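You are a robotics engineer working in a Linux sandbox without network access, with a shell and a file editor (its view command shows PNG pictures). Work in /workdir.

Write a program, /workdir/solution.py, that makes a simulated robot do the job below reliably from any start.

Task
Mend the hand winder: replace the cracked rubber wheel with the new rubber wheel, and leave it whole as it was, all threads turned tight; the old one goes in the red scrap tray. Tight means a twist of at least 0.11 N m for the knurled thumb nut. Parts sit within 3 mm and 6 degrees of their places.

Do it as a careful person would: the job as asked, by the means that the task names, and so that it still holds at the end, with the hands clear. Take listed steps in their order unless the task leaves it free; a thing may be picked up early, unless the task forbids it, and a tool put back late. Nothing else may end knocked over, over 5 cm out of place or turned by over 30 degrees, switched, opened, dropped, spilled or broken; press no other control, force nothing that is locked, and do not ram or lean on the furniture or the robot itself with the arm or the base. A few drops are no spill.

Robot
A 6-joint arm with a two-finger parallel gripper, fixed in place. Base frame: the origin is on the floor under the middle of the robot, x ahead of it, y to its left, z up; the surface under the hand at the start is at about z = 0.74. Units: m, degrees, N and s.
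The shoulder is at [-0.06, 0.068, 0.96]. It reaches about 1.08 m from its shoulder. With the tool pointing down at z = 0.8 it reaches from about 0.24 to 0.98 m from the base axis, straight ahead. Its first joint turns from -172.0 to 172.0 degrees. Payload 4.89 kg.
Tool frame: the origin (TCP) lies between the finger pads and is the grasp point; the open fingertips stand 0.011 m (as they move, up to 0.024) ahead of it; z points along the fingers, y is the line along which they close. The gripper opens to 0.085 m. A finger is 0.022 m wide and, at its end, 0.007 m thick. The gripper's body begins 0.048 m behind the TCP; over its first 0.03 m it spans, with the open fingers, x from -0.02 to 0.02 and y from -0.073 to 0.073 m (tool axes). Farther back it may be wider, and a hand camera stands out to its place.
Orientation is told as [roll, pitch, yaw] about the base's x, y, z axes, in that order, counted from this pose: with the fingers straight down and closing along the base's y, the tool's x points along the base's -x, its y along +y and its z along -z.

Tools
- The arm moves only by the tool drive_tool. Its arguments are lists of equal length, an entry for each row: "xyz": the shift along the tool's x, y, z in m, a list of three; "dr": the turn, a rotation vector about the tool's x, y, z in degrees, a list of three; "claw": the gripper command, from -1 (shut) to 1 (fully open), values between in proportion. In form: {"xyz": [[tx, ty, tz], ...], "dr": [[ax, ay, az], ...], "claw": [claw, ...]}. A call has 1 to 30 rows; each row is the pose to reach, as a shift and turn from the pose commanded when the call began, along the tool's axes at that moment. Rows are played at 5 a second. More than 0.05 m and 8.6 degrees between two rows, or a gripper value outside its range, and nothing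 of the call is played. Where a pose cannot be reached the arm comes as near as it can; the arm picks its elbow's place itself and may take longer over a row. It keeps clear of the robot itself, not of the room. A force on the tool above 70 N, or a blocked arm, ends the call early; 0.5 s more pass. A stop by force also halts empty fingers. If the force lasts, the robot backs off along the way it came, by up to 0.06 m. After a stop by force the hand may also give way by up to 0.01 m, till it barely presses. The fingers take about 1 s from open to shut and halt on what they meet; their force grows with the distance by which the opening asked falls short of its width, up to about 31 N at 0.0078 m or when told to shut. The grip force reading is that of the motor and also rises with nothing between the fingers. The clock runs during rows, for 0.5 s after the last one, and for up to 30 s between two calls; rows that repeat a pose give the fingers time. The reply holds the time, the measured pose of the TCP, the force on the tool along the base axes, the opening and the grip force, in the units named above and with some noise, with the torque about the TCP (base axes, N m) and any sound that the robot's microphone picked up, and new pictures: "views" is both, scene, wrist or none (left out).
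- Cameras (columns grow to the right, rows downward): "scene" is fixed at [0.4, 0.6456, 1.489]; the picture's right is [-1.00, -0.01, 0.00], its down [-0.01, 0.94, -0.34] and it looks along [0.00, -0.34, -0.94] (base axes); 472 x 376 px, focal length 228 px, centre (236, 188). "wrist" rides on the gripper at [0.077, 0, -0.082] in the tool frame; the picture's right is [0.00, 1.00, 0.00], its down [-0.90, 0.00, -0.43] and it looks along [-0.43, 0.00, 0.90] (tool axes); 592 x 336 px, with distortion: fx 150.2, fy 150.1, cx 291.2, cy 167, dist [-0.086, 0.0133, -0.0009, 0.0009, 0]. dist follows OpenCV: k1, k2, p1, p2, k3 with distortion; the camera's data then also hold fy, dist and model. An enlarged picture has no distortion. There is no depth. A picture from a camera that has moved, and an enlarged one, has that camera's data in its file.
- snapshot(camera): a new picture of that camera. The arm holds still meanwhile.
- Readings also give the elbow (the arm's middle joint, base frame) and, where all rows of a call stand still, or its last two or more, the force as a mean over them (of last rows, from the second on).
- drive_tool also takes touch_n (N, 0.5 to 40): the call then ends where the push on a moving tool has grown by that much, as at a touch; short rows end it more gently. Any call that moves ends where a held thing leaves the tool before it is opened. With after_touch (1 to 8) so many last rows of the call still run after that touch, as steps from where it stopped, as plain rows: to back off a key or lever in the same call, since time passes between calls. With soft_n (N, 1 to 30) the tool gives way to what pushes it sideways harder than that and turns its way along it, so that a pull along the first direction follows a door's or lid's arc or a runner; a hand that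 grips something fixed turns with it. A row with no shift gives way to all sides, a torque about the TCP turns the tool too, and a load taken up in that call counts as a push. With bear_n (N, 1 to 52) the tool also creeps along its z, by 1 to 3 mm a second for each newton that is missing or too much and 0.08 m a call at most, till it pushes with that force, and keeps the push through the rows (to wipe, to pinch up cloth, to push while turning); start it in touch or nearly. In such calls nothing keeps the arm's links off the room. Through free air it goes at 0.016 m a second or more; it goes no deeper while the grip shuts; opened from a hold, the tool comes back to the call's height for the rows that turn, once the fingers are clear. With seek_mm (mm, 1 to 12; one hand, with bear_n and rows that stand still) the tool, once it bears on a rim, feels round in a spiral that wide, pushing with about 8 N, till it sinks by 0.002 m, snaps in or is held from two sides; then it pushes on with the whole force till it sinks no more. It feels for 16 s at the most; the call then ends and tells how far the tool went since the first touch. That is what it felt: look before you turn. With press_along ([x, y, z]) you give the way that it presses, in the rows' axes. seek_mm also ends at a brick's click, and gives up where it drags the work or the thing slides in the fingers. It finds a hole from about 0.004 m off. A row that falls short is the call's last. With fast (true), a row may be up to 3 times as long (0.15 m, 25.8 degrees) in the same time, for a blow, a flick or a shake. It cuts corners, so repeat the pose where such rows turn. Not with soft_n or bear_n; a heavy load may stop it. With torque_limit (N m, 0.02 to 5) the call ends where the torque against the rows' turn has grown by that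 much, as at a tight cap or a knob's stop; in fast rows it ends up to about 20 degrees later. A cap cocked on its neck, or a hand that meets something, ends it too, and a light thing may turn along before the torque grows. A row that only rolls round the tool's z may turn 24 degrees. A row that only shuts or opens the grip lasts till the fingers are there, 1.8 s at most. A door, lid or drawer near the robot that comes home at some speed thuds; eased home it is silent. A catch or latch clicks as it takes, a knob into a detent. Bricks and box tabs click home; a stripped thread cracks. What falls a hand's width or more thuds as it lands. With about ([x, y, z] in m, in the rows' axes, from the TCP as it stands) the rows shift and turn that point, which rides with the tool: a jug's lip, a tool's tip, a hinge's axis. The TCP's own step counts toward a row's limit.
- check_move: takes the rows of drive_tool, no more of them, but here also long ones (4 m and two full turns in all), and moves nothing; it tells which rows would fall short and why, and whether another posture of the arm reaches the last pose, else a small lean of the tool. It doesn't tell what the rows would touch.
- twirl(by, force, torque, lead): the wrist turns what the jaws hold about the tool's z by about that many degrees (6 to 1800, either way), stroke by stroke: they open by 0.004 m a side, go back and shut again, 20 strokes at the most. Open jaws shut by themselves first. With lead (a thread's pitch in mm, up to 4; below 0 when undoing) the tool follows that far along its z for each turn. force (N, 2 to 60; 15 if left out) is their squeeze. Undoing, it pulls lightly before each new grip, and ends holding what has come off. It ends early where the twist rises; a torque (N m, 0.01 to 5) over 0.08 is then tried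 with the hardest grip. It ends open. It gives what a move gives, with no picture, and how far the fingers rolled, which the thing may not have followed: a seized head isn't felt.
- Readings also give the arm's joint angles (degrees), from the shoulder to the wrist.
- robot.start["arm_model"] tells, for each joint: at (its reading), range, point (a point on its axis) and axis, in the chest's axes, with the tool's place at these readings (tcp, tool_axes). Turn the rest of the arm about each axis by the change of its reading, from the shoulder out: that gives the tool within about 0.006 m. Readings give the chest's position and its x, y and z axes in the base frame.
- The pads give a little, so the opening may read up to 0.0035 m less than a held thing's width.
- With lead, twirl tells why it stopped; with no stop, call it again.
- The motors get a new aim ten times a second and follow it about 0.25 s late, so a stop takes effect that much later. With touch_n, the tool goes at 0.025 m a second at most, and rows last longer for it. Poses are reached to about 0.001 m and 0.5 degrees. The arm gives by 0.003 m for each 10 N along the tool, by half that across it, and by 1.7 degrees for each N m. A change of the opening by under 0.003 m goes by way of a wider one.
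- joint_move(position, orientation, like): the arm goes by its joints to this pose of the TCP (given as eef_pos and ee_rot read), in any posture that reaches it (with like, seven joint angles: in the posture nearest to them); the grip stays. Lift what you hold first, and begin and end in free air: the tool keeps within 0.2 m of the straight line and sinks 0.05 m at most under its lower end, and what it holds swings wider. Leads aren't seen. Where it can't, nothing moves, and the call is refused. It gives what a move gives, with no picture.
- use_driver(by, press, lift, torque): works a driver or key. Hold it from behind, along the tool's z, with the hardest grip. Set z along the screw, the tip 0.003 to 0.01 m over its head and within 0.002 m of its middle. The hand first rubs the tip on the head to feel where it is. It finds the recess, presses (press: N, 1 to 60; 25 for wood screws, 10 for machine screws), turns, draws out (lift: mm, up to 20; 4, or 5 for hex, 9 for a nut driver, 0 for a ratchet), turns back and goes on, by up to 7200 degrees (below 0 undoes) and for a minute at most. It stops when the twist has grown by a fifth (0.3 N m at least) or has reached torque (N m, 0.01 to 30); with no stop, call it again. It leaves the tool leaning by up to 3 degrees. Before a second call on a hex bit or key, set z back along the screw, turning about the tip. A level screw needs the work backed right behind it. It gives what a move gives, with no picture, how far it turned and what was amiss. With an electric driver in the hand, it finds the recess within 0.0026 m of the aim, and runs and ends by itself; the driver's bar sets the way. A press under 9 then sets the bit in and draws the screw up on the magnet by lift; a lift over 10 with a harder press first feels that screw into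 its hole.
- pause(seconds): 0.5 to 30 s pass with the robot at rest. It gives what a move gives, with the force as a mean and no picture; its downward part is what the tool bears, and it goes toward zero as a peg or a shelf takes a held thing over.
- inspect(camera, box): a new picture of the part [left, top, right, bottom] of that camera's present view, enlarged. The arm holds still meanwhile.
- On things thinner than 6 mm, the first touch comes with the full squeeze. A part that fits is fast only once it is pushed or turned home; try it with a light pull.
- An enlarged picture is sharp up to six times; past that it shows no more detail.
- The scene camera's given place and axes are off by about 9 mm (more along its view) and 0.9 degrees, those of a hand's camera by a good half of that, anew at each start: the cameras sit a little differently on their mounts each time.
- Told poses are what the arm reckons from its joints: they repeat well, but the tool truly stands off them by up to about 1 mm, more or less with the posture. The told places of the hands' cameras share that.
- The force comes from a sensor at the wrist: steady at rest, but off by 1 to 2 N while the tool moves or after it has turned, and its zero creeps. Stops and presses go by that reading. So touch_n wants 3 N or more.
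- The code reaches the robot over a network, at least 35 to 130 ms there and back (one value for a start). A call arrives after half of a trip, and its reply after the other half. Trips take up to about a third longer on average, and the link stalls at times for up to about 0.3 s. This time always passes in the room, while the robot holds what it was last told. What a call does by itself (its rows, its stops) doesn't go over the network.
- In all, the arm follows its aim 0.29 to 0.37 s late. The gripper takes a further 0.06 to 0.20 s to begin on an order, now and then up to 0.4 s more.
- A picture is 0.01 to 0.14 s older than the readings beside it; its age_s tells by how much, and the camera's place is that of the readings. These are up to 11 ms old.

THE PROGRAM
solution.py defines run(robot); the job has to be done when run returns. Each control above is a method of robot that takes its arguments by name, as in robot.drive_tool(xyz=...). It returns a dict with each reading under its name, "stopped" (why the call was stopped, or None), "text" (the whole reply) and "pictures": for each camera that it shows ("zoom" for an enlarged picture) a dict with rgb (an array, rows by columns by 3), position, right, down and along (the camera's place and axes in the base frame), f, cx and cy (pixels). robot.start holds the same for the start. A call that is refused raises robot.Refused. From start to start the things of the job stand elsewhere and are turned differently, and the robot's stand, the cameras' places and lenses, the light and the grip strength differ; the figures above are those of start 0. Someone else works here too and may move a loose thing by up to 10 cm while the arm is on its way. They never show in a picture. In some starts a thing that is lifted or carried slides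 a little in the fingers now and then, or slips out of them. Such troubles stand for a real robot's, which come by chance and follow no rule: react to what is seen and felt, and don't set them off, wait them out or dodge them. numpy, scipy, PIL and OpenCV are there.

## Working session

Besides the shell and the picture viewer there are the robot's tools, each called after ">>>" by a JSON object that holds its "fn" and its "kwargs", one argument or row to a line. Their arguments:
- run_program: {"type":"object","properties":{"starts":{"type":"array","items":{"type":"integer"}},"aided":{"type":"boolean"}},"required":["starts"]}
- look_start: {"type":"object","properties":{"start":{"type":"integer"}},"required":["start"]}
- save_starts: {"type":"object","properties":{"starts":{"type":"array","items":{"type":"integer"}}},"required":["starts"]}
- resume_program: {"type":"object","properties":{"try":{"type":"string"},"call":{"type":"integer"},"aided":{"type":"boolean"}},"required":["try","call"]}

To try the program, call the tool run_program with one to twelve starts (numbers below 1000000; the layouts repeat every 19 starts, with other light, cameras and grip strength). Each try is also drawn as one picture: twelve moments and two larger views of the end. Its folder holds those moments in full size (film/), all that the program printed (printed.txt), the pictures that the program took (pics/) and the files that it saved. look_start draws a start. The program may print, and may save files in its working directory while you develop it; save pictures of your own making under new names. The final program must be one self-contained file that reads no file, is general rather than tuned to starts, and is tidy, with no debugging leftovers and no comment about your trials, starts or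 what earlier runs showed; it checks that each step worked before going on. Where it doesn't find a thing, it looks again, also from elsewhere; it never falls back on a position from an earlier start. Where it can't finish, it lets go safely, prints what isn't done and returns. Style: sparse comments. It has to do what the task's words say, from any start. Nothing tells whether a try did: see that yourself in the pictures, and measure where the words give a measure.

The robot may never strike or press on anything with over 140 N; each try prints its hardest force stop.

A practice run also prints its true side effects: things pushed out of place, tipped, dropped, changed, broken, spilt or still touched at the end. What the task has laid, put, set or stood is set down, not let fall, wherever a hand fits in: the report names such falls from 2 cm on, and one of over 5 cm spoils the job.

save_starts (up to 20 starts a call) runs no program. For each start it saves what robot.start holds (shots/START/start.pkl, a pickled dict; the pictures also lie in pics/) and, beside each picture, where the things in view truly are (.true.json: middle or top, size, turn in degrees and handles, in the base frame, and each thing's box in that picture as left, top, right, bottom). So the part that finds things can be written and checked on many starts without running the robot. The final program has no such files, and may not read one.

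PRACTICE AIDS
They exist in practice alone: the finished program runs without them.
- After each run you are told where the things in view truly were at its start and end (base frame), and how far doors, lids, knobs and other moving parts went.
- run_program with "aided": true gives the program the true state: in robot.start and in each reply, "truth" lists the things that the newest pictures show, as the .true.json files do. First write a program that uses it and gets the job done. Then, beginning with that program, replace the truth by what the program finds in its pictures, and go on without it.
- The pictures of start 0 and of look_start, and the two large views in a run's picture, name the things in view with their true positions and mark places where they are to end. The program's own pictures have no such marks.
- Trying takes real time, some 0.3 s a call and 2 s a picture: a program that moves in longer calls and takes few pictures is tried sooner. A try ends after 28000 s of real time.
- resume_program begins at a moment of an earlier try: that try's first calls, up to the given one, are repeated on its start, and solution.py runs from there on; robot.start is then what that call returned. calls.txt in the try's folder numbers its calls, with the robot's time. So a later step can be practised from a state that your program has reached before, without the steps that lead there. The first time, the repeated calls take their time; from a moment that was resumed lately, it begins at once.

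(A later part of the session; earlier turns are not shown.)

>>> {"fn": "run_program", "kwargs": {
  "starts": [70001,70002,70003,70004,70005,70006,70007,70008,70009,70010,70011,70012]
}}

```text
start 70001: the program ran to its end; ended at 547 s after 301 calls; force stops 0; side effects: none; picture: runs/035_start70001/film.png
truly, at the start (base frame, m): new rubber wheel middle [0.293, 0.522, 0.75], turned 115.0 degrees; knurled thumb nut middle [0.484, 0.617, 0.788], turned 0.0 degrees; red scrap tray top [0.465, 0.48, 0.744], turned -126.0 degrees; green pattern dial middle [0.163, 0.535, 0.896], turned to -60.0 degrees (shut -60.0, open 60.0); cream lifter lever middle [0.038, 0.576, 0.893], turned to 0.0 degrees (shut 0.0, open 55.0); spare machine foot holder middle [-0.032, 0.603, 0.854], slid to 0.0 (shut 0.0, open 0.009); blue spares tray middle [0.268, 0.509, 0.748], turned 8.0 degrees; winder crank middle [0.416, 0.617, 0.764], turned to 0.0 degrees (shut 0.0, open 360.0); red scrap tray middle [0.465, 0.48, 0.752], turned 54.0 degrees
truly, at the end (base frame, m): knurled thumb nut middle [0.484, 0.617, 0.788], turned 97.0 degrees; cracked rubber wheel middle [0.465, 0.48, 0.75], turned -26.0 degrees; red scrap tray top [0.465, 0.48, 0.744], turned -126.0 degrees; green pattern dial middle [0.163, 0.535, 0.896], turned to -60.0 degrees (shut -60.0, open 60.0); winder crank middle [0.416, 0.617, 0.764], turned to 0.0 degrees (shut 0.0, open 360.0); winder reel middle [0.55, 0.631, 0.779], turned 180.0 degrees; red scrap tray middle [0.465, 0.48, 0.752], turned 54.0 degrees; winder leaflet middle [0.442, 0.788, 0.873], turned -8.0 degrees; blue spares tray middle [0.268, 0.509, 0.748], turned 8.0 degrees; cream lifter lever middle [0.038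, 0.576, 0.893], turned to 0.0 degrees (shut 0.0, open 55.0)
truly, parts that move: green pattern dial turns from -60 (shut) to 60 (open) degrees: -60 at the start, -60 to -60 on the way, -60 at the end; cream lifter lever turns from 0 (shut) to 55 (open) degrees: 0 at the start, 0 to 0 on the way, 0 at the end; spare machine foot holder slides from 0 (shut) to 9 (open) mm: 0 at the start, 0 to 0 on the way, 0 at the end; winder crank turns from 0 (shut) to 360 (open) degrees: 0 at the start, 0 to 0 on the way, 0 at the end
The winder is mended.

start 70002: the program ran to its end; ended at 660 s after 351 calls; force stops 0; side effects: none; picture: runs/035_start70002/film.png
truly, at the start (base frame, m): new rubber wheel middle [0.28, 0.614, 0.748], turned -86.0 degrees; brass bobbin middle [0.434, 0.617, 0.775], turned 0.0 degrees; knurled thumb nut middle [0.434, 0.617, 0.788], turned 0.0 degrees; red scrap tray top [0.445, 0.491, 0.744], turned -122.0 degrees; green pattern dial middle [0.113, 0.535, 0.896], turned to -60.0 degrees (shut -60.0, open 60.0); cream lifter lever middle [-0.012, 0.576, 0.893], turned to 0.0 degrees (shut 0.0, open 55.0); blue spares tray middle [0.269, 0.482, 0.748], turned 0.0 degrees; winder crank middle [0.366, 0.617, 0.764], turned to 0.0 degrees (shut 0.0, open 360.0); red scrap tray middle [0.445, 0.491, 0.752], turned 58.0 degrees; winder leaflet middle [0.383, 0.793, 0.873], turned -4.0 degrees; winder reel middle [0.5, 0.631, 0.779], turned 180.0 degrees
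truly, at the end (base frame, m): new rubber wheel middle [0.434, 0.617, 0.763], turned -106.0 degrees; knurled thumb nut middle [0.434, 0.617, 0.789], turned 99.0 degrees; cracked rubber wheel middle [0.447, 0.492, 0.75], turned -3.0 degrees; red scrap tray top [0.445, 0.491, 0.744], turned -122.0 degrees; green pattern dial middle [0.113, 0.535, 0.896], turned to -60.0 degrees (shut -60.0, open 60.0); winder crank middle [0.366, 0.617, 0.764], turned to 0.0 degrees (shut 0.0, open 360.0); winder reel middle [0.5, 0.631, 0.779], turned 180.0 degrees; red scrap tray middle [0.445, 0.491, 0.752], turned 58.0 degrees; blue spares tray middle [0.269, 0.482, 0.748], turned 0.0 degrees; winder leaflet middle [0.383, 0.793, 0.873], turned -4.0 degrees; cream lifter lever middle [-0.012, 0.576, 0.893], turned to 0.0 degrees (shut 0.0, open 55.0)
truly, parts that move: green pattern dial turns from -60 (shut) to 60 (open) degrees: -60 at the start, -60 to -60 on the way, -60 at the end; cream lifter lever turns from 0 (shut) to 55 (open) degrees: 0 at the start, 0 to 0 on the way, 0 at the end; winder crank turns from 0 (shut) to 360 (open) degrees: 0 at the start, 0 to 0 on the way, 0 at the end
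The winder is mended.

start 70003: the program ran to its end; ended at 499 s after 296 calls; force stops 0; side effects: none; picture: runs/035_start70003/film.png
truly, at the start (base frame, m): new rubber wheel middle [0.531, 0.499, 0.746], turned 31.0 degrees; brass bobbin middle [0.534, 0.667, 0.775], turned 0.0 degrees; knurled thumb nut middle [0.534, 0.667, 0.788], turned 0.0 degrees; cracked rubber wheel middle [0.534, 0.667, 0.763], turned 0.0 degrees; red scrap tray top [0.664, 0.532, 0.744], turned 180.0 degrees; green pattern dial middle [0.213, 0.585, 0.896], turned to -60.0 degrees (shut -60.0, open 60.0); blue spares tray middle [0.369, 0.532, 0.748], turned 0.0 degrees; winder crank middle [0.466, 0.667, 0.764], turned to 0.0 degrees (shut 0.0, open 360.0); red scrap tray middle [0.664, 0.532, 0.752], turned 0.0 degrees; winder reel middle [0.6, 0.681, 0.779], turned 180.0 degrees
truly, at the end (base frame, m): knurled thumb nut middle [0.534, 0.667, 0.788], turned 95.0 degrees; cracked rubber wheel middle [0.667, 0.531, 0.75], turned -81.0 degrees; red scrap tray top [0.664, 0.532, 0.744], turned 180.0 degrees; green pattern dial middle [0.213, 0.585, 0.896], turned to -60.0 degrees (shut -60.0, open 60.0); winder crank middle [0.466, 0.667, 0.764], turned to 0.0 degrees (shut 0.0, open 360.0); winder reel middle [0.6, 0.681, 0.779], turned 180.0 degrees; blue spares tray middle [0.369, 0.532, 0.748], turned 0.0 degrees; winder leaflet middle [0.563, 0.847, 0.873], turned 3.0 degrees; red scrap tray middle [0.664, 0.532, 0.752], turned 0.0 degrees; cream lifter lever middle [0.088, 0.626, 0.893], turned to 0.0 degrees (shut 0.0, open 55.0)
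truly, parts that move: green pattern dial turns from -60 (shut) to 60 (open) degrees: -60 at the start, -60 to -60 on the way, -60 at the end; winder crank turns from 0 (shut) to 360 (open) degrees: 0 at the start, 0 to 0 on the way, 0 at the end; cream lifter lever turns from 0 (shut) to 55 (open) degrees: 0 at the start, 0 to 0 on the way, 0 at the end
The winder is mended.

start 70004: the program ran to its end; ended at 537 s after 301 calls; force stops 0; side effects: none; picture: runs/035_start70004/film.png
truly, at the start (base frame, m): new rubber wheel middle [0.103, 0.678, 0.746], turned 140.0 degrees; brass bobbin middle [0.284, 0.667, 0.775], turned 0.0 degrees; knurled thumb nut middle [0.284, 0.667, 0.788], turned 0.0 degrees; cracked rubber wheel middle [0.284, 0.667, 0.763], turned 0.0 degrees; red scrap tray top [0.414, 0.532, 0.744], turned 180.0 degrees; red scrap tray middle [0.414, 0.532, 0.752], turned 0.0 degrees; winder reel middle [0.35, 0.681, 0.779], turned 180.0 degrees; winder crank middle [0.216, 0.667, 0.764], turned to 0.0 degrees (shut 0.0, open 360.0); blue spares tray middle [0.119, 0.532, 0.748], turned 0.0 degrees
truly, at the end (base frame, m): knurled thumb nut middle [0.284, 0.667, 0.789], turned -95.0 degrees; cracked rubber wheel middle [0.417, 0.532, 0.75], turned -65.0 degrees; red scrap tray top [0.414, 0.532, 0.744], turned 180.0 degrees; winder crank middle [0.216, 0.667, 0.764], turned to 0.0 degrees (shut 0.0, open 360.0); winder reel middle [0.35, 0.681, 0.779], turned 180.0 degrees; green pattern dial middle [-0.037, 0.585, 0.896], turned to -60.0 degrees (shut -60.0, open 60.0); blue spares tray middle [0.119, 0.532, 0.748], turned 0.0 degrees; red scrap tray middle [0.414, 0.532, 0.752], turned 0.0 degrees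; winder leaflet middle [0.231, 0.872, 0.873], turned 0.0 degrees
truly, parts that move: winder crank turns from 0 (shut) to 360 (open) degrees: 0 at the start, 0 to 0 on the way, 0 at the end; green pattern dial turns from -60 (shut) to 60 (open) degrees: -60 at the start, -60 to -60 on the way, -60 at the end; cream lifter lever turns from 0 (shut) to 55 (open) degrees: 0 at the start, 0 to 0 on the way, 0 at the end
Trying again: the fingers missed the thumb nut.
The winder is mended.

start 70005: the program ran to its end; ended at 594 s after 309 calls; force stops 0; side effects: none; picture: runs/035_start70005/film.png
truly, at the start (base frame, m): new rubber wheel middle [0.496, 0.521, 0.746], turned 162.0 degrees; knurled thumb nut middle [0.484, 0.717, 0.788], turned 0.0 degrees; red scrap tray top [0.614, 0.582, 0.744], turned 180.0 degrees; cream lifter lever middle [0.038, 0.676, 0.893], turned to 0.0 degrees (shut 0.0, open 55.0); green pattern dial middle [0.163, 0.635, 0.896], turned to -60.0 degrees (shut -60.0, open 60.0); red trip lever middle [-0.057, 0.733, 0.872], slid to 0.0 (shut 0.0, open 0.036); blue spares tray middle [0.319, 0.582, 0.748], turned 0.0 degrees
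truly, at the end (base frame, m): knurled thumb nut middle [0.484, 0.717, 0.789], turned -83.0 degrees; cracked rubber wheel middle [0.615, 0.586, 0.75], turned -82.0 degrees; red scrap tray top [0.613, 0.582, 0.744], turned -180.0 degrees; green pattern dial middle [0.163, 0.635, 0.896], turned to -60.0 degrees (shut -60.0, open 60.0); winder crank middle [0.416, 0.717, 0.764], turned to 0.0 degrees (shut 0.0, open 360.0); winder reel middle [0.55, 0.731, 0.779], turned -180.0 degrees; winder leaflet middle [0.426, 0.883, 0.873], turned -5.0 degrees; blue spares tray middle [0.319, 0.582, 0.748], turned 0.0 degrees; red scrap tray middle [0.613, 0.582, 0.752], turned 0.0 degrees; cream lifter lever middle [0.038, 0.676, 0.893], turned to 0.0 degrees (shut 0.0, open 55.0)
truly, parts that move: cream lifter lever turns from 0 (shut) to 55 (open) degrees: 0 at the start, 0 to 0 on the way, 0 at the end; green pattern dial turns from -60 (shut) to 60 (open) degrees: -60 at the start, -60 to -60 on the way, -60 at the end; red trip lever slides from 0 (shut) to 36 (open) mm: 0 at the start, 0 to 0 on the way, 0 at the end; winder crank turns from 0 (shut) to 360 (open) degrees: 0 at the start, 0 to 0 on the way, 0 at the end
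Trying again: the fingers missed the new wheel.
The winder is mended.

start 70006: the program ran to its end; ended at 618 s after 366 calls; force stops 0; side effects: none; picture: runs/035_start70006/film.png
truly, at the start (base frame, m): new rubber wheel middle [0.299, 0.563, 0.746], turned -149.0 degrees; brass bobbin middle [0.434, 0.617, 0.775], turned 0.0 degrees; knurled thumb nut middle [0.434, 0.617, 0.788], turned 0.0 degrees; cracked rubber wheel middle [0.434, 0.617, 0.763], turned 0.0 degrees; red scrap tray top [0.564, 0.482, 0.744], turned 180.0 degrees
truly, at the end (base frame, m): knurled thumb nut middle [0.434, 0.617, 0.789], turned -81.0 degrees; cracked rubber wheel middle [0.567, 0.486, 0.75], turned -81.0 degrees; red scrap tray top [0.564, 0.482, 0.744], turned 180.0 degrees; green pattern dial middle [0.113, 0.535, 0.896], turned to -60.0 degrees (shut -60.0, open 60.0); winder crank middle [0.366, 0.617, 0.764], turned to 0.0 degrees (shut 0.0, open 360.0); winder reel middle [0.5, 0.631, 0.779], turned -180.0 degrees; blue spares tray middle [0.269, 0.482, 0.748], turned 0.0 degrees; winder leaflet middle [0.444, 0.805, 0.873], turned -6.0 degrees; red scrap tray middle [0.564, 0.482, 0.752], turned 0.0 degrees; cream lifter lever middle [-0.012, 0.576, 0.893], turned to 0.0 degrees (shut 0.0, open 55.0)
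truly, parts that move: green pattern dial turns from -60 (shut) to 60 (open) degrees: -60 at the start, -60 to -60 on the way, -60 at the end; winder crank turns from 0 (shut) to 360 (open) degrees: 0 at the start, 0 to 0 on the way, 0 at the end; cream lifter lever turns from 0 (shut) to 55 (open) degrees: 0 at the start, 0 to 0 on the way, 0 at the end
The winder is mended.

start 70007: the program ran to its end; ended at 598 s after 323 calls; force stops 0; side effects: none; picture: runs/035_start70007/film.png
truly, at the start (base frame, m): new rubber wheel middle [0.435, 0.43, 0.746], turned -95.0 degrees; knurled thumb nut middle [0.484, 0.617, 0.788], turned 0.0 degrees; red scrap tray top [0.614, 0.482, 0.744], turned 180.0 degrees; green pattern dial middle [0.163, 0.535, 0.896], turned to -60.0 degrees (shut -60.0, open 60.0); cream lifter lever middle [0.038, 0.576, 0.893], turned to 0.0 degrees (shut 0.0, open 55.0); blue spares tray middle [0.319, 0.482, 0.748], turned 0.0 degrees; winder crank middle [0.416, 0.617, 0.764], turned to 0.0 degrees (shut 0.0, open 360.0)
truly, at the end (base frame, m): knurled thumb nut middle [0.484, 0.617, 0.789], turned -93.0 degrees; cracked rubber wheel middle [0.617, 0.483, 0.75], turned -78.0 degrees; red scrap tray top [0.614, 0.482, 0.744], turned 180.0 degrees; green pattern dial middle [0.163, 0.535, 0.896], turned to -60.0 degrees (shut -60.0, open 60.0); winder crank middle [0.416, 0.617, 0.764], turned to 0.0 degrees (shut 0.0, open 360.0); winder reel middle [0.55, 0.631, 0.779], turned 180.0 degrees; winder leaflet middle [0.483, 0.778, 0.873], turned 0.0 degrees; blue spares tray middle [0.319, 0.482, 0.748], turned 0.0 degrees; red scrap tray middle [0.614, 0.482, 0.752], turned 0.0 degrees; cream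 lifter lever middle [0.038, 0.576, 0.893], turned to 0.0 degrees (shut 0.0, open 55.0)
truly, parts that move: green pattern dial turns from -60 (shut) to 60 (open) degrees: -60 at the start, -60 to -60 on the way, -60 at the end; cream lifter lever turns from 0 (shut) to 55 (open) degrees: 0 at the start, 0 to 0 on the way, 0 at the end; winder crank turns from 0 (shut) to 360 (open) degrees: 0 at the start, 0 to 0 on the way, 0 at the end
Trying again: the fingers missed the new wheel.
The winder is mended.

start 70008: the program ran to its end; ended at 597 s after 321 calls; force stops 0; side effects: none; picture: runs/035_start70008/film.png
truly, at the start (base frame, m): new rubber wheel middle [0.629, 0.114, 0.746], turned 91.0 degrees; knurled thumb nut middle [0.767, -0.184, 0.788], turned -90.0 degrees; red scrap tray top [0.654, -0.198, 0.744], turned -170.0 degrees; green pattern dial middle [0.685, 0.138, 0.896], turned to -60.0 degrees (shut -60.0, open 60.0); blue spares tray middle [0.632, -0.018, 0.748], turned -90.0 degrees; red scrap tray middle [0.654, -0.198, 0.752], turned 10.0 degrees; winder crank middle [0.767, -0.116, 0.764], turned to 0.0 degrees (shut 0.0, open 360.0); winder reel middle [0.781, -0.249, 0.779], turned 90.0 degrees
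truly, at the end (base frame, m): new rubber wheel middle [0.767, -0.184, 0.763], turned 142.0 degrees; brass bobbin middle [0.767, -0.184, 0.775], turned -90.0 degrees; knurled thumb nut middle [0.767, -0.184, 0.789], turned -33.0 degrees; cracked rubber wheel middle [0.659, -0.201, 0.75], turned -93.0 degrees; red scrap tray top [0.654, -0.198, 0.744], turned -170.0 degrees; winder crank middle [0.767, -0.116, 0.764], turned to -0.0 degrees (shut 0.0, open 360.0); winder reel middle [0.781, -0.249, 0.779], turned 90.0 degrees; red scrap tray middle [0.654, -0.198, 0.752], turned 10.0 degrees; green pattern dial middle [0.685, 0.138, 0.896], turned to -60.0 degrees (shut -60.0, open 60.0); blue spares tray middle [0.632, -0.018, 0.748], turned -90.0 degrees; winder leaflet middle [0.946, -0.163, 0.873], turned -87.0 degrees
truly, parts that move: green pattern dial turns from -60 (shut) to 60 (open) degrees: -60 at the start, -60 to -60 on the way, -60 at the end; winder crank turns from 0 (shut) to 360 (open) degrees: 0 at the start, 0 to 0 on the way, -0 at the end; cream lifter lever turns from 0 (shut) to 55 (open) degrees: 0 at the start, 0 to 0 on the way, 0 at the end; spare machine foot holder slides from 0 (shut) to 9 (open) mm: 0 at the start, 0 to 0 on the way, 0 at the end; red trip lever slides from 0 (shut) to 36 (open) mm: 0 at the start, 0 to 0 on the way, 0 at the end
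Trying again: the cracked wheel left the fingers.
The winder is mended.

start 70009: the program ran to its end; ended at 529 s after 297 calls; force stops 0; side effects: none; picture: runs/035_start70009/film.png
truly, at the start (base frame, m): new rubber wheel middle [0.404, 0.392, 0.746], turned -110.0 degrees; brass bobbin middle [0.584, 0.667, 0.775], turned 0.0 degrees; knurled thumb nut middle [0.584, 0.667, 0.788], turned 0.0 degrees; red scrap tray top [0.714, 0.532, 0.744], turned 180.0 degrees; green pattern dial middle [0.263, 0.585, 0.896], turned to -60.0 degrees (shut -60.0, open 60.0); cream lifter lever middle [0.138, 0.626, 0.893], turned to 0.0 degrees (shut 0.0, open 55.0); spare machine foot holder middle [0.068, 0.653, 0.854], slid to 0.0 (shut 0.0, open 0.009); blue spares tray middle [0.419, 0.532, 0.748], turned 0.0 degrees; winder crank middle [0.516, 0.667, 0.764], turned to 0.0 degrees (shut 0.0, open 360.0)
truly, at the end (base frame, m): knurled thumb nut middle [0.584, 0.667, 0.788], turned 91.0 degrees; cracked rubber wheel middle [0.718, 0.532, 0.75], turned -80.0 degrees; red scrap tray top [0.714, 0.532, 0.744], turned 180.0 degrees; green pattern dial middle [0.263, 0.585, 0.896], turned to -60.0 degrees (shut -60.0, open 60.0); winder crank middle [0.516, 0.667, 0.764], turned to 0.0 degrees (shut 0.0, open 360.0); winder reel middle [0.65, 0.681, 0.779], turned 180.0 degrees; blue spares tray middle [0.419, 0.532, 0.748], turned 0.0 degrees; winder leaflet middle [0.538, 0.859, 0.873], turned -1.0 degrees; red scrap tray middle [0.714, 0.532, 0.752], turned 0.0 degrees; cream lifter lever middle [0.138, 0.626, 0.893], turned to 0.0 degrees (shut 0.0, open 55.0)
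truly, parts that move: green pattern dial turns from -60 (shut) to 60 (open) degrees: -60 at the start, -60 to -60 on the way, -60 at the end; cream lifter lever turns from 0 (shut) to 55 (open) degrees: 0 at the start, 0 to 0 on the way, 0 at the end; spare machine foot holder slides from 0 (shut) to 9 (open) mm: 0 at the start, 0 to 0 on the way, 0 at the end; winder crank turns from 0 (shut) to 360 (open) degrees: 0 at the start, 0 to 0 on the way, 0 at the end
The winder is mended.

start 70010: the program ran to its end; ended at 520 s after 290 calls; force stops 0; side effects: none; picture: runs/035_start70010/film.png
truly, at the start (base frame, m): new rubber wheel middle [0.439, 0.551, 0.746], turned -161.0 degrees; brass bobbin middle [0.484, 0.717, 0.775], turned 0.0 degrees; knurled thumb nut middle [0.484, 0.717, 0.788], turned 0.0 degrees; cracked rubber wheel middle [0.484, 0.717, 0.763], turned 0.0 degrees; red scrap tray top [0.614, 0.582, 0.744], turned 180.0 degrees; blue spares tray middle [0.319, 0.582, 0.748], turned 0.0 degrees; green pattern dial middle [0.163, 0.635, 0.896], turned to -60.0 degrees (shut -60.0, open 60.0); red scrap tray middle [0.614, 0.582, 0.752], turned 0.0 degrees
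truly, at the end (base frame, m): new rubber wheel middle [0.484, 0.717, 0.763], turned -81.0 degrees; brass bobbin middle [0.484, 0.717, 0.775], turned 0.0 degrees; knurled thumb nut middle [0.484, 0.717, 0.789], turned 102.0 degrees; cracked rubber wheel middle [0.618, 0.584, 0.75], turned -81.0 degrees; red scrap tray top [0.614, 0.582, 0.744], turned 180.0 degrees; green pattern dial middle [0.163, 0.635, 0.896], turned to -60.0 degrees (shut -60.0, open 60.0); winder crank middle [0.416, 0.717, 0.764], turned to 0.0 degrees (shut 0.0, open 360.0); winder reel middle [0.55, 0.731, 0.779], turned 180.0 degrees; blue spares tray middle [0.319, 0.582, 0.748], turned 0.0 degrees; winder leaflet middle [0.468, 0.895, 0.873], turned -8.0 degrees; red scrap tray middle [0.614, 0.582, 0.752], turned 0.0 degrees; cream lifter lever middle [0.038, 0.676, 0.893], turned to 0.0 degrees (shut 0.0, open 55.0)
truly, parts that move: green pattern dial turns from -60 (shut) to 60 (open) degrees: -60 at the start, -60 to -60 on the way, -60 at the end; winder crank turns from 0 (shut) to 360 (open) degrees: 0 at the start, 0 to 0 on the way, 0 at the end; cream lifter lever turns from 0 (shut) to 55 (open) degrees: 0 at the start, 0 to 0 on the way, 0 at the end
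The winder is mended.

start 70011: the program ran to its end; ended at 532 s after 291 calls; force stops 0; side effects: none; picture: runs/035_start70011/film.png
truly, at the start (base frame, m): new rubber wheel middle [0.533, 0.639, 0.746], turned 126.0 degrees; knurled thumb nut middle [0.534, 0.717, 0.788], turned 0.0 degrees; red scrap tray top [0.664, 0.582, 0.744], turned 180.0 degrees; cream lifter lever middle [0.088, 0.676, 0.893], turned to 0.0 degrees (shut 0.0, open 55.0); green pattern dial middle [0.213, 0.635, 0.896], turned to -60.0 degrees (shut -60.0, open 60.0); spare machine foot holder middle [0.018, 0.703, 0.854], slid to 0.0 (shut 0.0, open 0.009); red trip lever middle [-0.007, 0.733, 0.872], slid to 0.0 (shut 0.0, open 0.036); blue spares tray middle [0.369, 0.582, 0.748], turned 0.0 degrees
truly, at the end (base frame, m): knurled thumb nut middle [0.534, 0.717, 0.789], turned 39.0 degrees; cracked rubber wheel middle [0.668, 0.585, 0.75], turned -77.0 degrees; red scrap tray top [0.664, 0.582, 0.744], turned -180.0 degrees; green pattern dial middle [0.213, 0.635, 0.896], turned to -60.0 degrees (shut -60.0, open 60.0); winder crank middle [0.466, 0.717, 0.764], turned to 0.0 degrees (shut 0.0, open 360.0); winder reel middle [0.6, 0.731, 0.779], turned -180.0 degrees; winder leaflet middle [0.488, 0.885, 0.873], turned -2.0 degrees; blue spares tray middle [0.369, 0.582, 0.748], turned 0.0 degrees; red scrap tray middle [0.664, 0.582, 0.752], turned 0.0 degrees; cream lifter lever middle [0.088, 0.676, 0.893], turned to 0.0 degrees (shut 0.0, open 55.0)
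truly, parts that move: cream lifter lever turns from 0 (shut) to 55 (open) degrees: 0 at the start, 0 to 0 on the way, 0 at the end; green pattern dial turns from -60 (shut) to 60 (open) degrees: -60 at the start, -60 to -60 on the way, -60 at the end; spare machine foot holder slides from 0 (shut) to 9 (open) mm: 0 at the start, 0 to 0 on the way, 0 at the end; red trip lever slides from 0 (shut) to 36 (open) mm: 0 at the start, 0 to 0 on the way, 0 at the end; winder crank turns from 0 (shut) to 360 (open) degrees: 0 at the start, 0 to 0 on the way, 0 at the end
The winder is mended.

start 70012: the program ran to its end; ended at 558 s after 310 calls; force stops 0; side effects: none; picture: runs/035_start70012/film.png
truly, at the start (base frame, m): new rubber wheel middle [0.458, 0.503, 0.746], turned 115.0 degrees; brass bobbin middle [0.434, 0.667, 0.775], turned 0.0 degrees; knurled thumb nut middle [0.434, 0.667, 0.788], turned 0.0 degrees; cracked rubber wheel middle [0.434, 0.667, 0.763], turned 0.0 degrees; red scrap tray top [0.564, 0.532, 0.744], turned 180.0 degrees; blue spares tray middle [0.269, 0.532, 0.748], turned 0.0 degrees; green pattern dial middle [0.113, 0.585, 0.896], turned to -60.0 degrees (shut -60.0, open 60.0)
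truly, at the end (base frame, m): knurled thumb nut middle [0.434, 0.667, 0.789], turned -175.0 degrees; cracked rubber wheel middle [0.568, 0.534, 0.75], turned -81.0 degrees; red scrap tray top [0.563, 0.532, 0.744], turned 180.0 degrees; winder crank middle [0.366, 0.667, 0.764], turned to 0.0 degrees (shut 0.0, open 360.0); green pattern dial middle [0.113, 0.585, 0.896], turned to -60.0 degrees (shut -60.0, open 60.0); winder reel middle [0.5, 0.681, 0.779], turned -180.0 degrees; blue spares tray middle [0.269, 0.532, 0.748], turned 0.0 degrees; winder leaflet middle [0.405, 0.863, 0.873], turned 0.0 degrees; red scrap tray middle [0.563, 0.532, 0.752], turned 0.0 degrees; cream lifter lever middle [-0.012, 0.626, 0.893], turned to 0.0 degrees (shut 0.0, open 55.0)
truly, parts that move: green pattern dial turns from -60 (shut) to 60 (open) degrees: -60 at the start, -60 to -60 on the way, -60 at the end; winder crank turns from 0 (shut) to 360 (open) degrees: 0 at the start, 0 to 0 on the way, 0 at the end; cream lifter lever turns from 0 (shut) to 55 (open) degrees: 0 at the start, 0 to 0 on the way, 0 at the end
Trying again: the fingers missed the thumb nut.
The winder is mended.
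```

```bash
cd /workdir; python3 dev/sm.py 035 | cut -c1-140; grep -A60 -m1 'left the tool' runs/035_start70008/log.txt | grep -v 'grasp_for\|> hover\|> approach\|fit_tray\|> fly' | cut -c1-130 | head -40
```

```text
70001 L5 search 2 0 twist ['0.2075'] top ['0.05669'] minscore [0.74, 0.88, 0.66, 0.78] tilt {} []
70002 L6 search 2 0 twist ['0.03', '0.0325', '0.1925'] top ['0.05621'] minscore [0.75, 0.89, 0.62, 0.77] tilt {} []
70003 L7 search 2 0 twist ['0.205'] top ['0.05676'] minscore [0.77, 0.88, 0.63, 0.78] tilt {} []
70004 L8 search 3 0 twist ['0.1925'] top ['0.05673'] minscore [0.77, 0.87, 0.69, 0.81] tilt {} []
70005 L9 search 3 0 twist ['0.19'] top ['0.05594'] minscore [0.71, 0.87, 0.52, 0.76] tilt {} []
70006 L10 search 2 0 twist ['0.025', '0.0175', '0', '0.1675'] top ['0.05622'] minscore [0.71, 0.87, 0.58, 0.76] tilt {} []
70007 L11 search 3 0 twist ['0.02', '0.17'] top ['0.05664'] minscore [0.74, 0.86, 0.64, 0.78] tilt {} []
70008 L12 search 2 0 twist ['0.185'] top ['0.05632'] minscore [0.74, 0.88, 0.7, 0.82] tilt {} []
70009 L13 search 2 0 twist ['0.2425'] top ['0.05694'] minscore [0.76, 0.88, 0.7, 0.79] tilt {} []
70010 L14 search 2 0 twist ['0.18'] top ['0.05613'] minscore [0.69, 0.89, 0.6, 0.76] tilt {} []
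70011 L15 search 2 0 twist ['0.18'] top ['0.05659'] minscore [0.7, 0.87, 0.52, 0.75] tilt {} []
70012 L16 search 3 0 twist ['0.185'] top ['0.05668'] minscore [0.69, 0.87, 0.54, 0.74] tilt {} []
   #135 t259 n10 [0.7665, -0.1833, 0.8219] [-0.1, 0.1, 90.7] F [-0.1, 0.2, -0.1] Tz -0.01 w 0.0235  stopped in row 10: the held th
! take_off(cracked wheel) Retry('the cracked wheel left the fingers')
! scrap(cracked wheel) Retry('the cracked wheel left the fingers')
> recover(cracked wheel)
   #136 t260 n2 [0.7666, -0.1833, 0.8217] [-0.1, 0.1, 90.7] F [0.5, 0.2, 0.1] Tz 0.0 w 0.0394    
   #137 t262 n4 [0.7668, -0.1831, 0.8517] [-0.1, 0.1, 90.7] F [0.5, -0.3, -0.2] Tz -0.02 w 0.0394    
> top_on_spindle(cracked wheel)
= detect(view138, cracked wheel, [0.7668, -0.1833, 0.7685], 0.022, 0.00025) -> (0.727, [0.7667, -0.1828, 0.7685])
= top_on_spindle(cracked wheel) -> 0.0301
> scrap(cracked wheel)
> take_off(cracked wheel)
   #139 t263 n2 [0.7669, -0.1831, 0.8517] [-0.1, 0.1, 90.7] F [0.6, 0.0, -0.7] Tz -0.01 w 0.0394    
> top_on_spindle(cracked wheel)
= detect(view140, cracked wheel, [0.7668, -0.1833, 0.7685], 0.022, 0.00025) -> (0.7289, [0.7668, -0.1828, 0.7685])
= top_on_spindle(cracked wheel) -> 0.03022
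   #141 t267 n15 [0.7669, -0.1833, 0.782] [-0.1, 0.1, 90.7] F [-0.1, -0.1, 0.9] Tz 0.02 w 0.0394 {'touch_n': 6}   
   #142 t268 n2 [0.7669, -0.1833, 0.782] [-0.1, 0.1, 90.7] F [-0.1, 0.2, 0.7] Tz 0.03 w 0.0299    
   #143 t269 n1 [0.7669, -0.1833, 0.782] [-0.1, 0.1, 90.7] F [0.0, 0.0, 0.9] Tz 0.03 w 0.0299    
   #144 t272 n10 [0.7666, -0.1827, 0.8252] [0.3, -0.1, 90.7] F [-1.0, 0.1, 0.0] Tz 0.0 w 0.0299    
   #145 t273 n2 [0.7667, -0.1829, 0.8314] [-0.1, 0.1, 90.7] F [-0.3, 0.2, -0.2] Tz 0.0 w 0.0299    
   #146 t276 n9 [0.6588, -0.2009, 0.7967] [0.2, -0.1, 90.7] F [0.2, -0.2, 0.6] Tz 0.02 w 0.0299    
> scrap_tray_stayed()
= scrap_tray_stayed() -> True
> lay(cracked wheel, [0.6585, -0.2003, 0.7555], 0.044)
> lower(cracked wheel, [0.6585, -0.2003, 0.7555], 0.044)
   #148 t278 n5 [0.6583, -0.2007, 0.7773] [-0.2, 0.0, 90.7] F [0.0, 0.1, -0.8] Tz 0.02 w 0.0299 {'touch_n': 4}   
   #149 t281 n16 [0.6585, -0.2006, 0.7692] [-0.2, 0.0, 90.7] F [0.3, -0.4, 0.1] Tz 0.0 w 0.0299 {'touch_n': 3} stopped in row 11: 
   #150 t282 n2 [0.6585, -0.2006, 0.7693] [-0.2, 0.0, 90.7] F [-0.1, 0.1, 0.1] Tz 0.0 w 0.0435    
   #151 t284 n8 [0.6591, -0.2005, 0.8514] [0.2, -0.2, 90.7] F [0.2, -0.1, -0.5] Tz -0.02 w 0.0439    
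> look_at(cracked wheel)
= detect(view152, cracked wheel, [0.6585, -0.2003, 0.7555], 0.045, 0.0004) -> (0.8829, [0.6582, -0.2004, 0.7555])
= look_at(cracked wheel) -> True
> is_scrapped(cracked wheel)
> scrap_tray_stayed()
= scrap_tray_stayed() -> True
= is_scrapped(cracked wheel) -> True
> attempt(new wheel)
> mount(new wheel)
> thread_on(new wheel)
> pick_up(new wheel)
```

```bash
cd /workdir; cp dev/main.py solution.py; cp dev/main.py dev/main_035.py; python3 -m pyflakes solution.py 2>&1 | head -3; awk 'length>120' solution.py | wc -l; grep -n 'open(["'"'"']\|truth\|pickle\|imwrite\|print(' solution.py; sed -n '/def release_nut/,/def recover/p' solution.py
```

```text
python3.13: No module named pyflakes
0
1198:                print(f"Trying again: {trouble}.")
1228:        print("The winder is mended.")
1230:        print(f"Stopped: {trouble}. Not done: {', '.join(name for name, _, _ in steps)}.")
1236:            print(f"The hand is not clear yet: {trouble}.")
    def release_nut(self):
        """Lets go and returns the twist that fell away; unlike the reading, it is free of the sensor's offset."""
        loaded = self.arm.reading["ft_torque"][2]
        self.arm.open(NUT.width + 0.009)
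        return loaded - self.arm.reading["ft_torque"][2]

    def snug(self):
        """Turns the nut on in small steps, lets go and returns the twist that it bore."""
        arm = self.arm
        if arm.yaw < self.facing - 50:
            arm.roll(self.facing)
        idle = arm.twist(3)
        arm.grip(NUT)
        twists = [idle]
        for step in range(14):
            arm.play([0 * UP] * 2, [3 * UP] * 2)
            twists.append(arm.reading["ft_torque"][2])
            loaded = max(np.mean(twists[-2:]), twists[-1] - 0.03)
            if loaded - idle > TIGHT + 0.035 or (step > 3 and loaded - idle < 0.04):
                break
        self.release_nut()
        return loaded - arm.twist(4)

    def screw_on(self, part):
        arm = self.arm
        if part not in self.mounted:
            self.thread_on(part)
            arm.roll(self.facing - 87, torque_limit=MOST_TWIST)
        else:
            self.hover(self.spindle, self.facing + 87)
        self.release_nut()
        for _ in range(45):
            arm.roll(self.facing + 87)
            top = self.top_on_spindle(part)
            if top is None:
                raise Retry("the thumb nut is not seen on the spindle")
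            goal = self.on_spindle(top + part.hold)
            if np.linalg.norm(goal - arm.position) > 0.001:
                arm.go(goal, step=0.005)
            arm.grip(part)
            if top > part.seat + 1.3 * PITCH:
                runs_free = arm.roll(self.facing - 87, goal - UP * PITCH / 2, torque_limit=MOST_TWIST)
            else:
                runs_free = arm.roll(self.facing - 87, step=6.5, torque_limit=0.07)
            binds = self.release_nut() > TIGHT
            if binds and top > part.seat + 3 * PITCH:
                self.take_off(part)
                self.set_aside(part)
                raise Retry("the thumb nut jammed above its seat")
            if (binds or not runs_free) and self.snug() >= TIGHT:
                return
        raise Unfinished("the thumb nut does not come tight")

    def recover(self, part):
```

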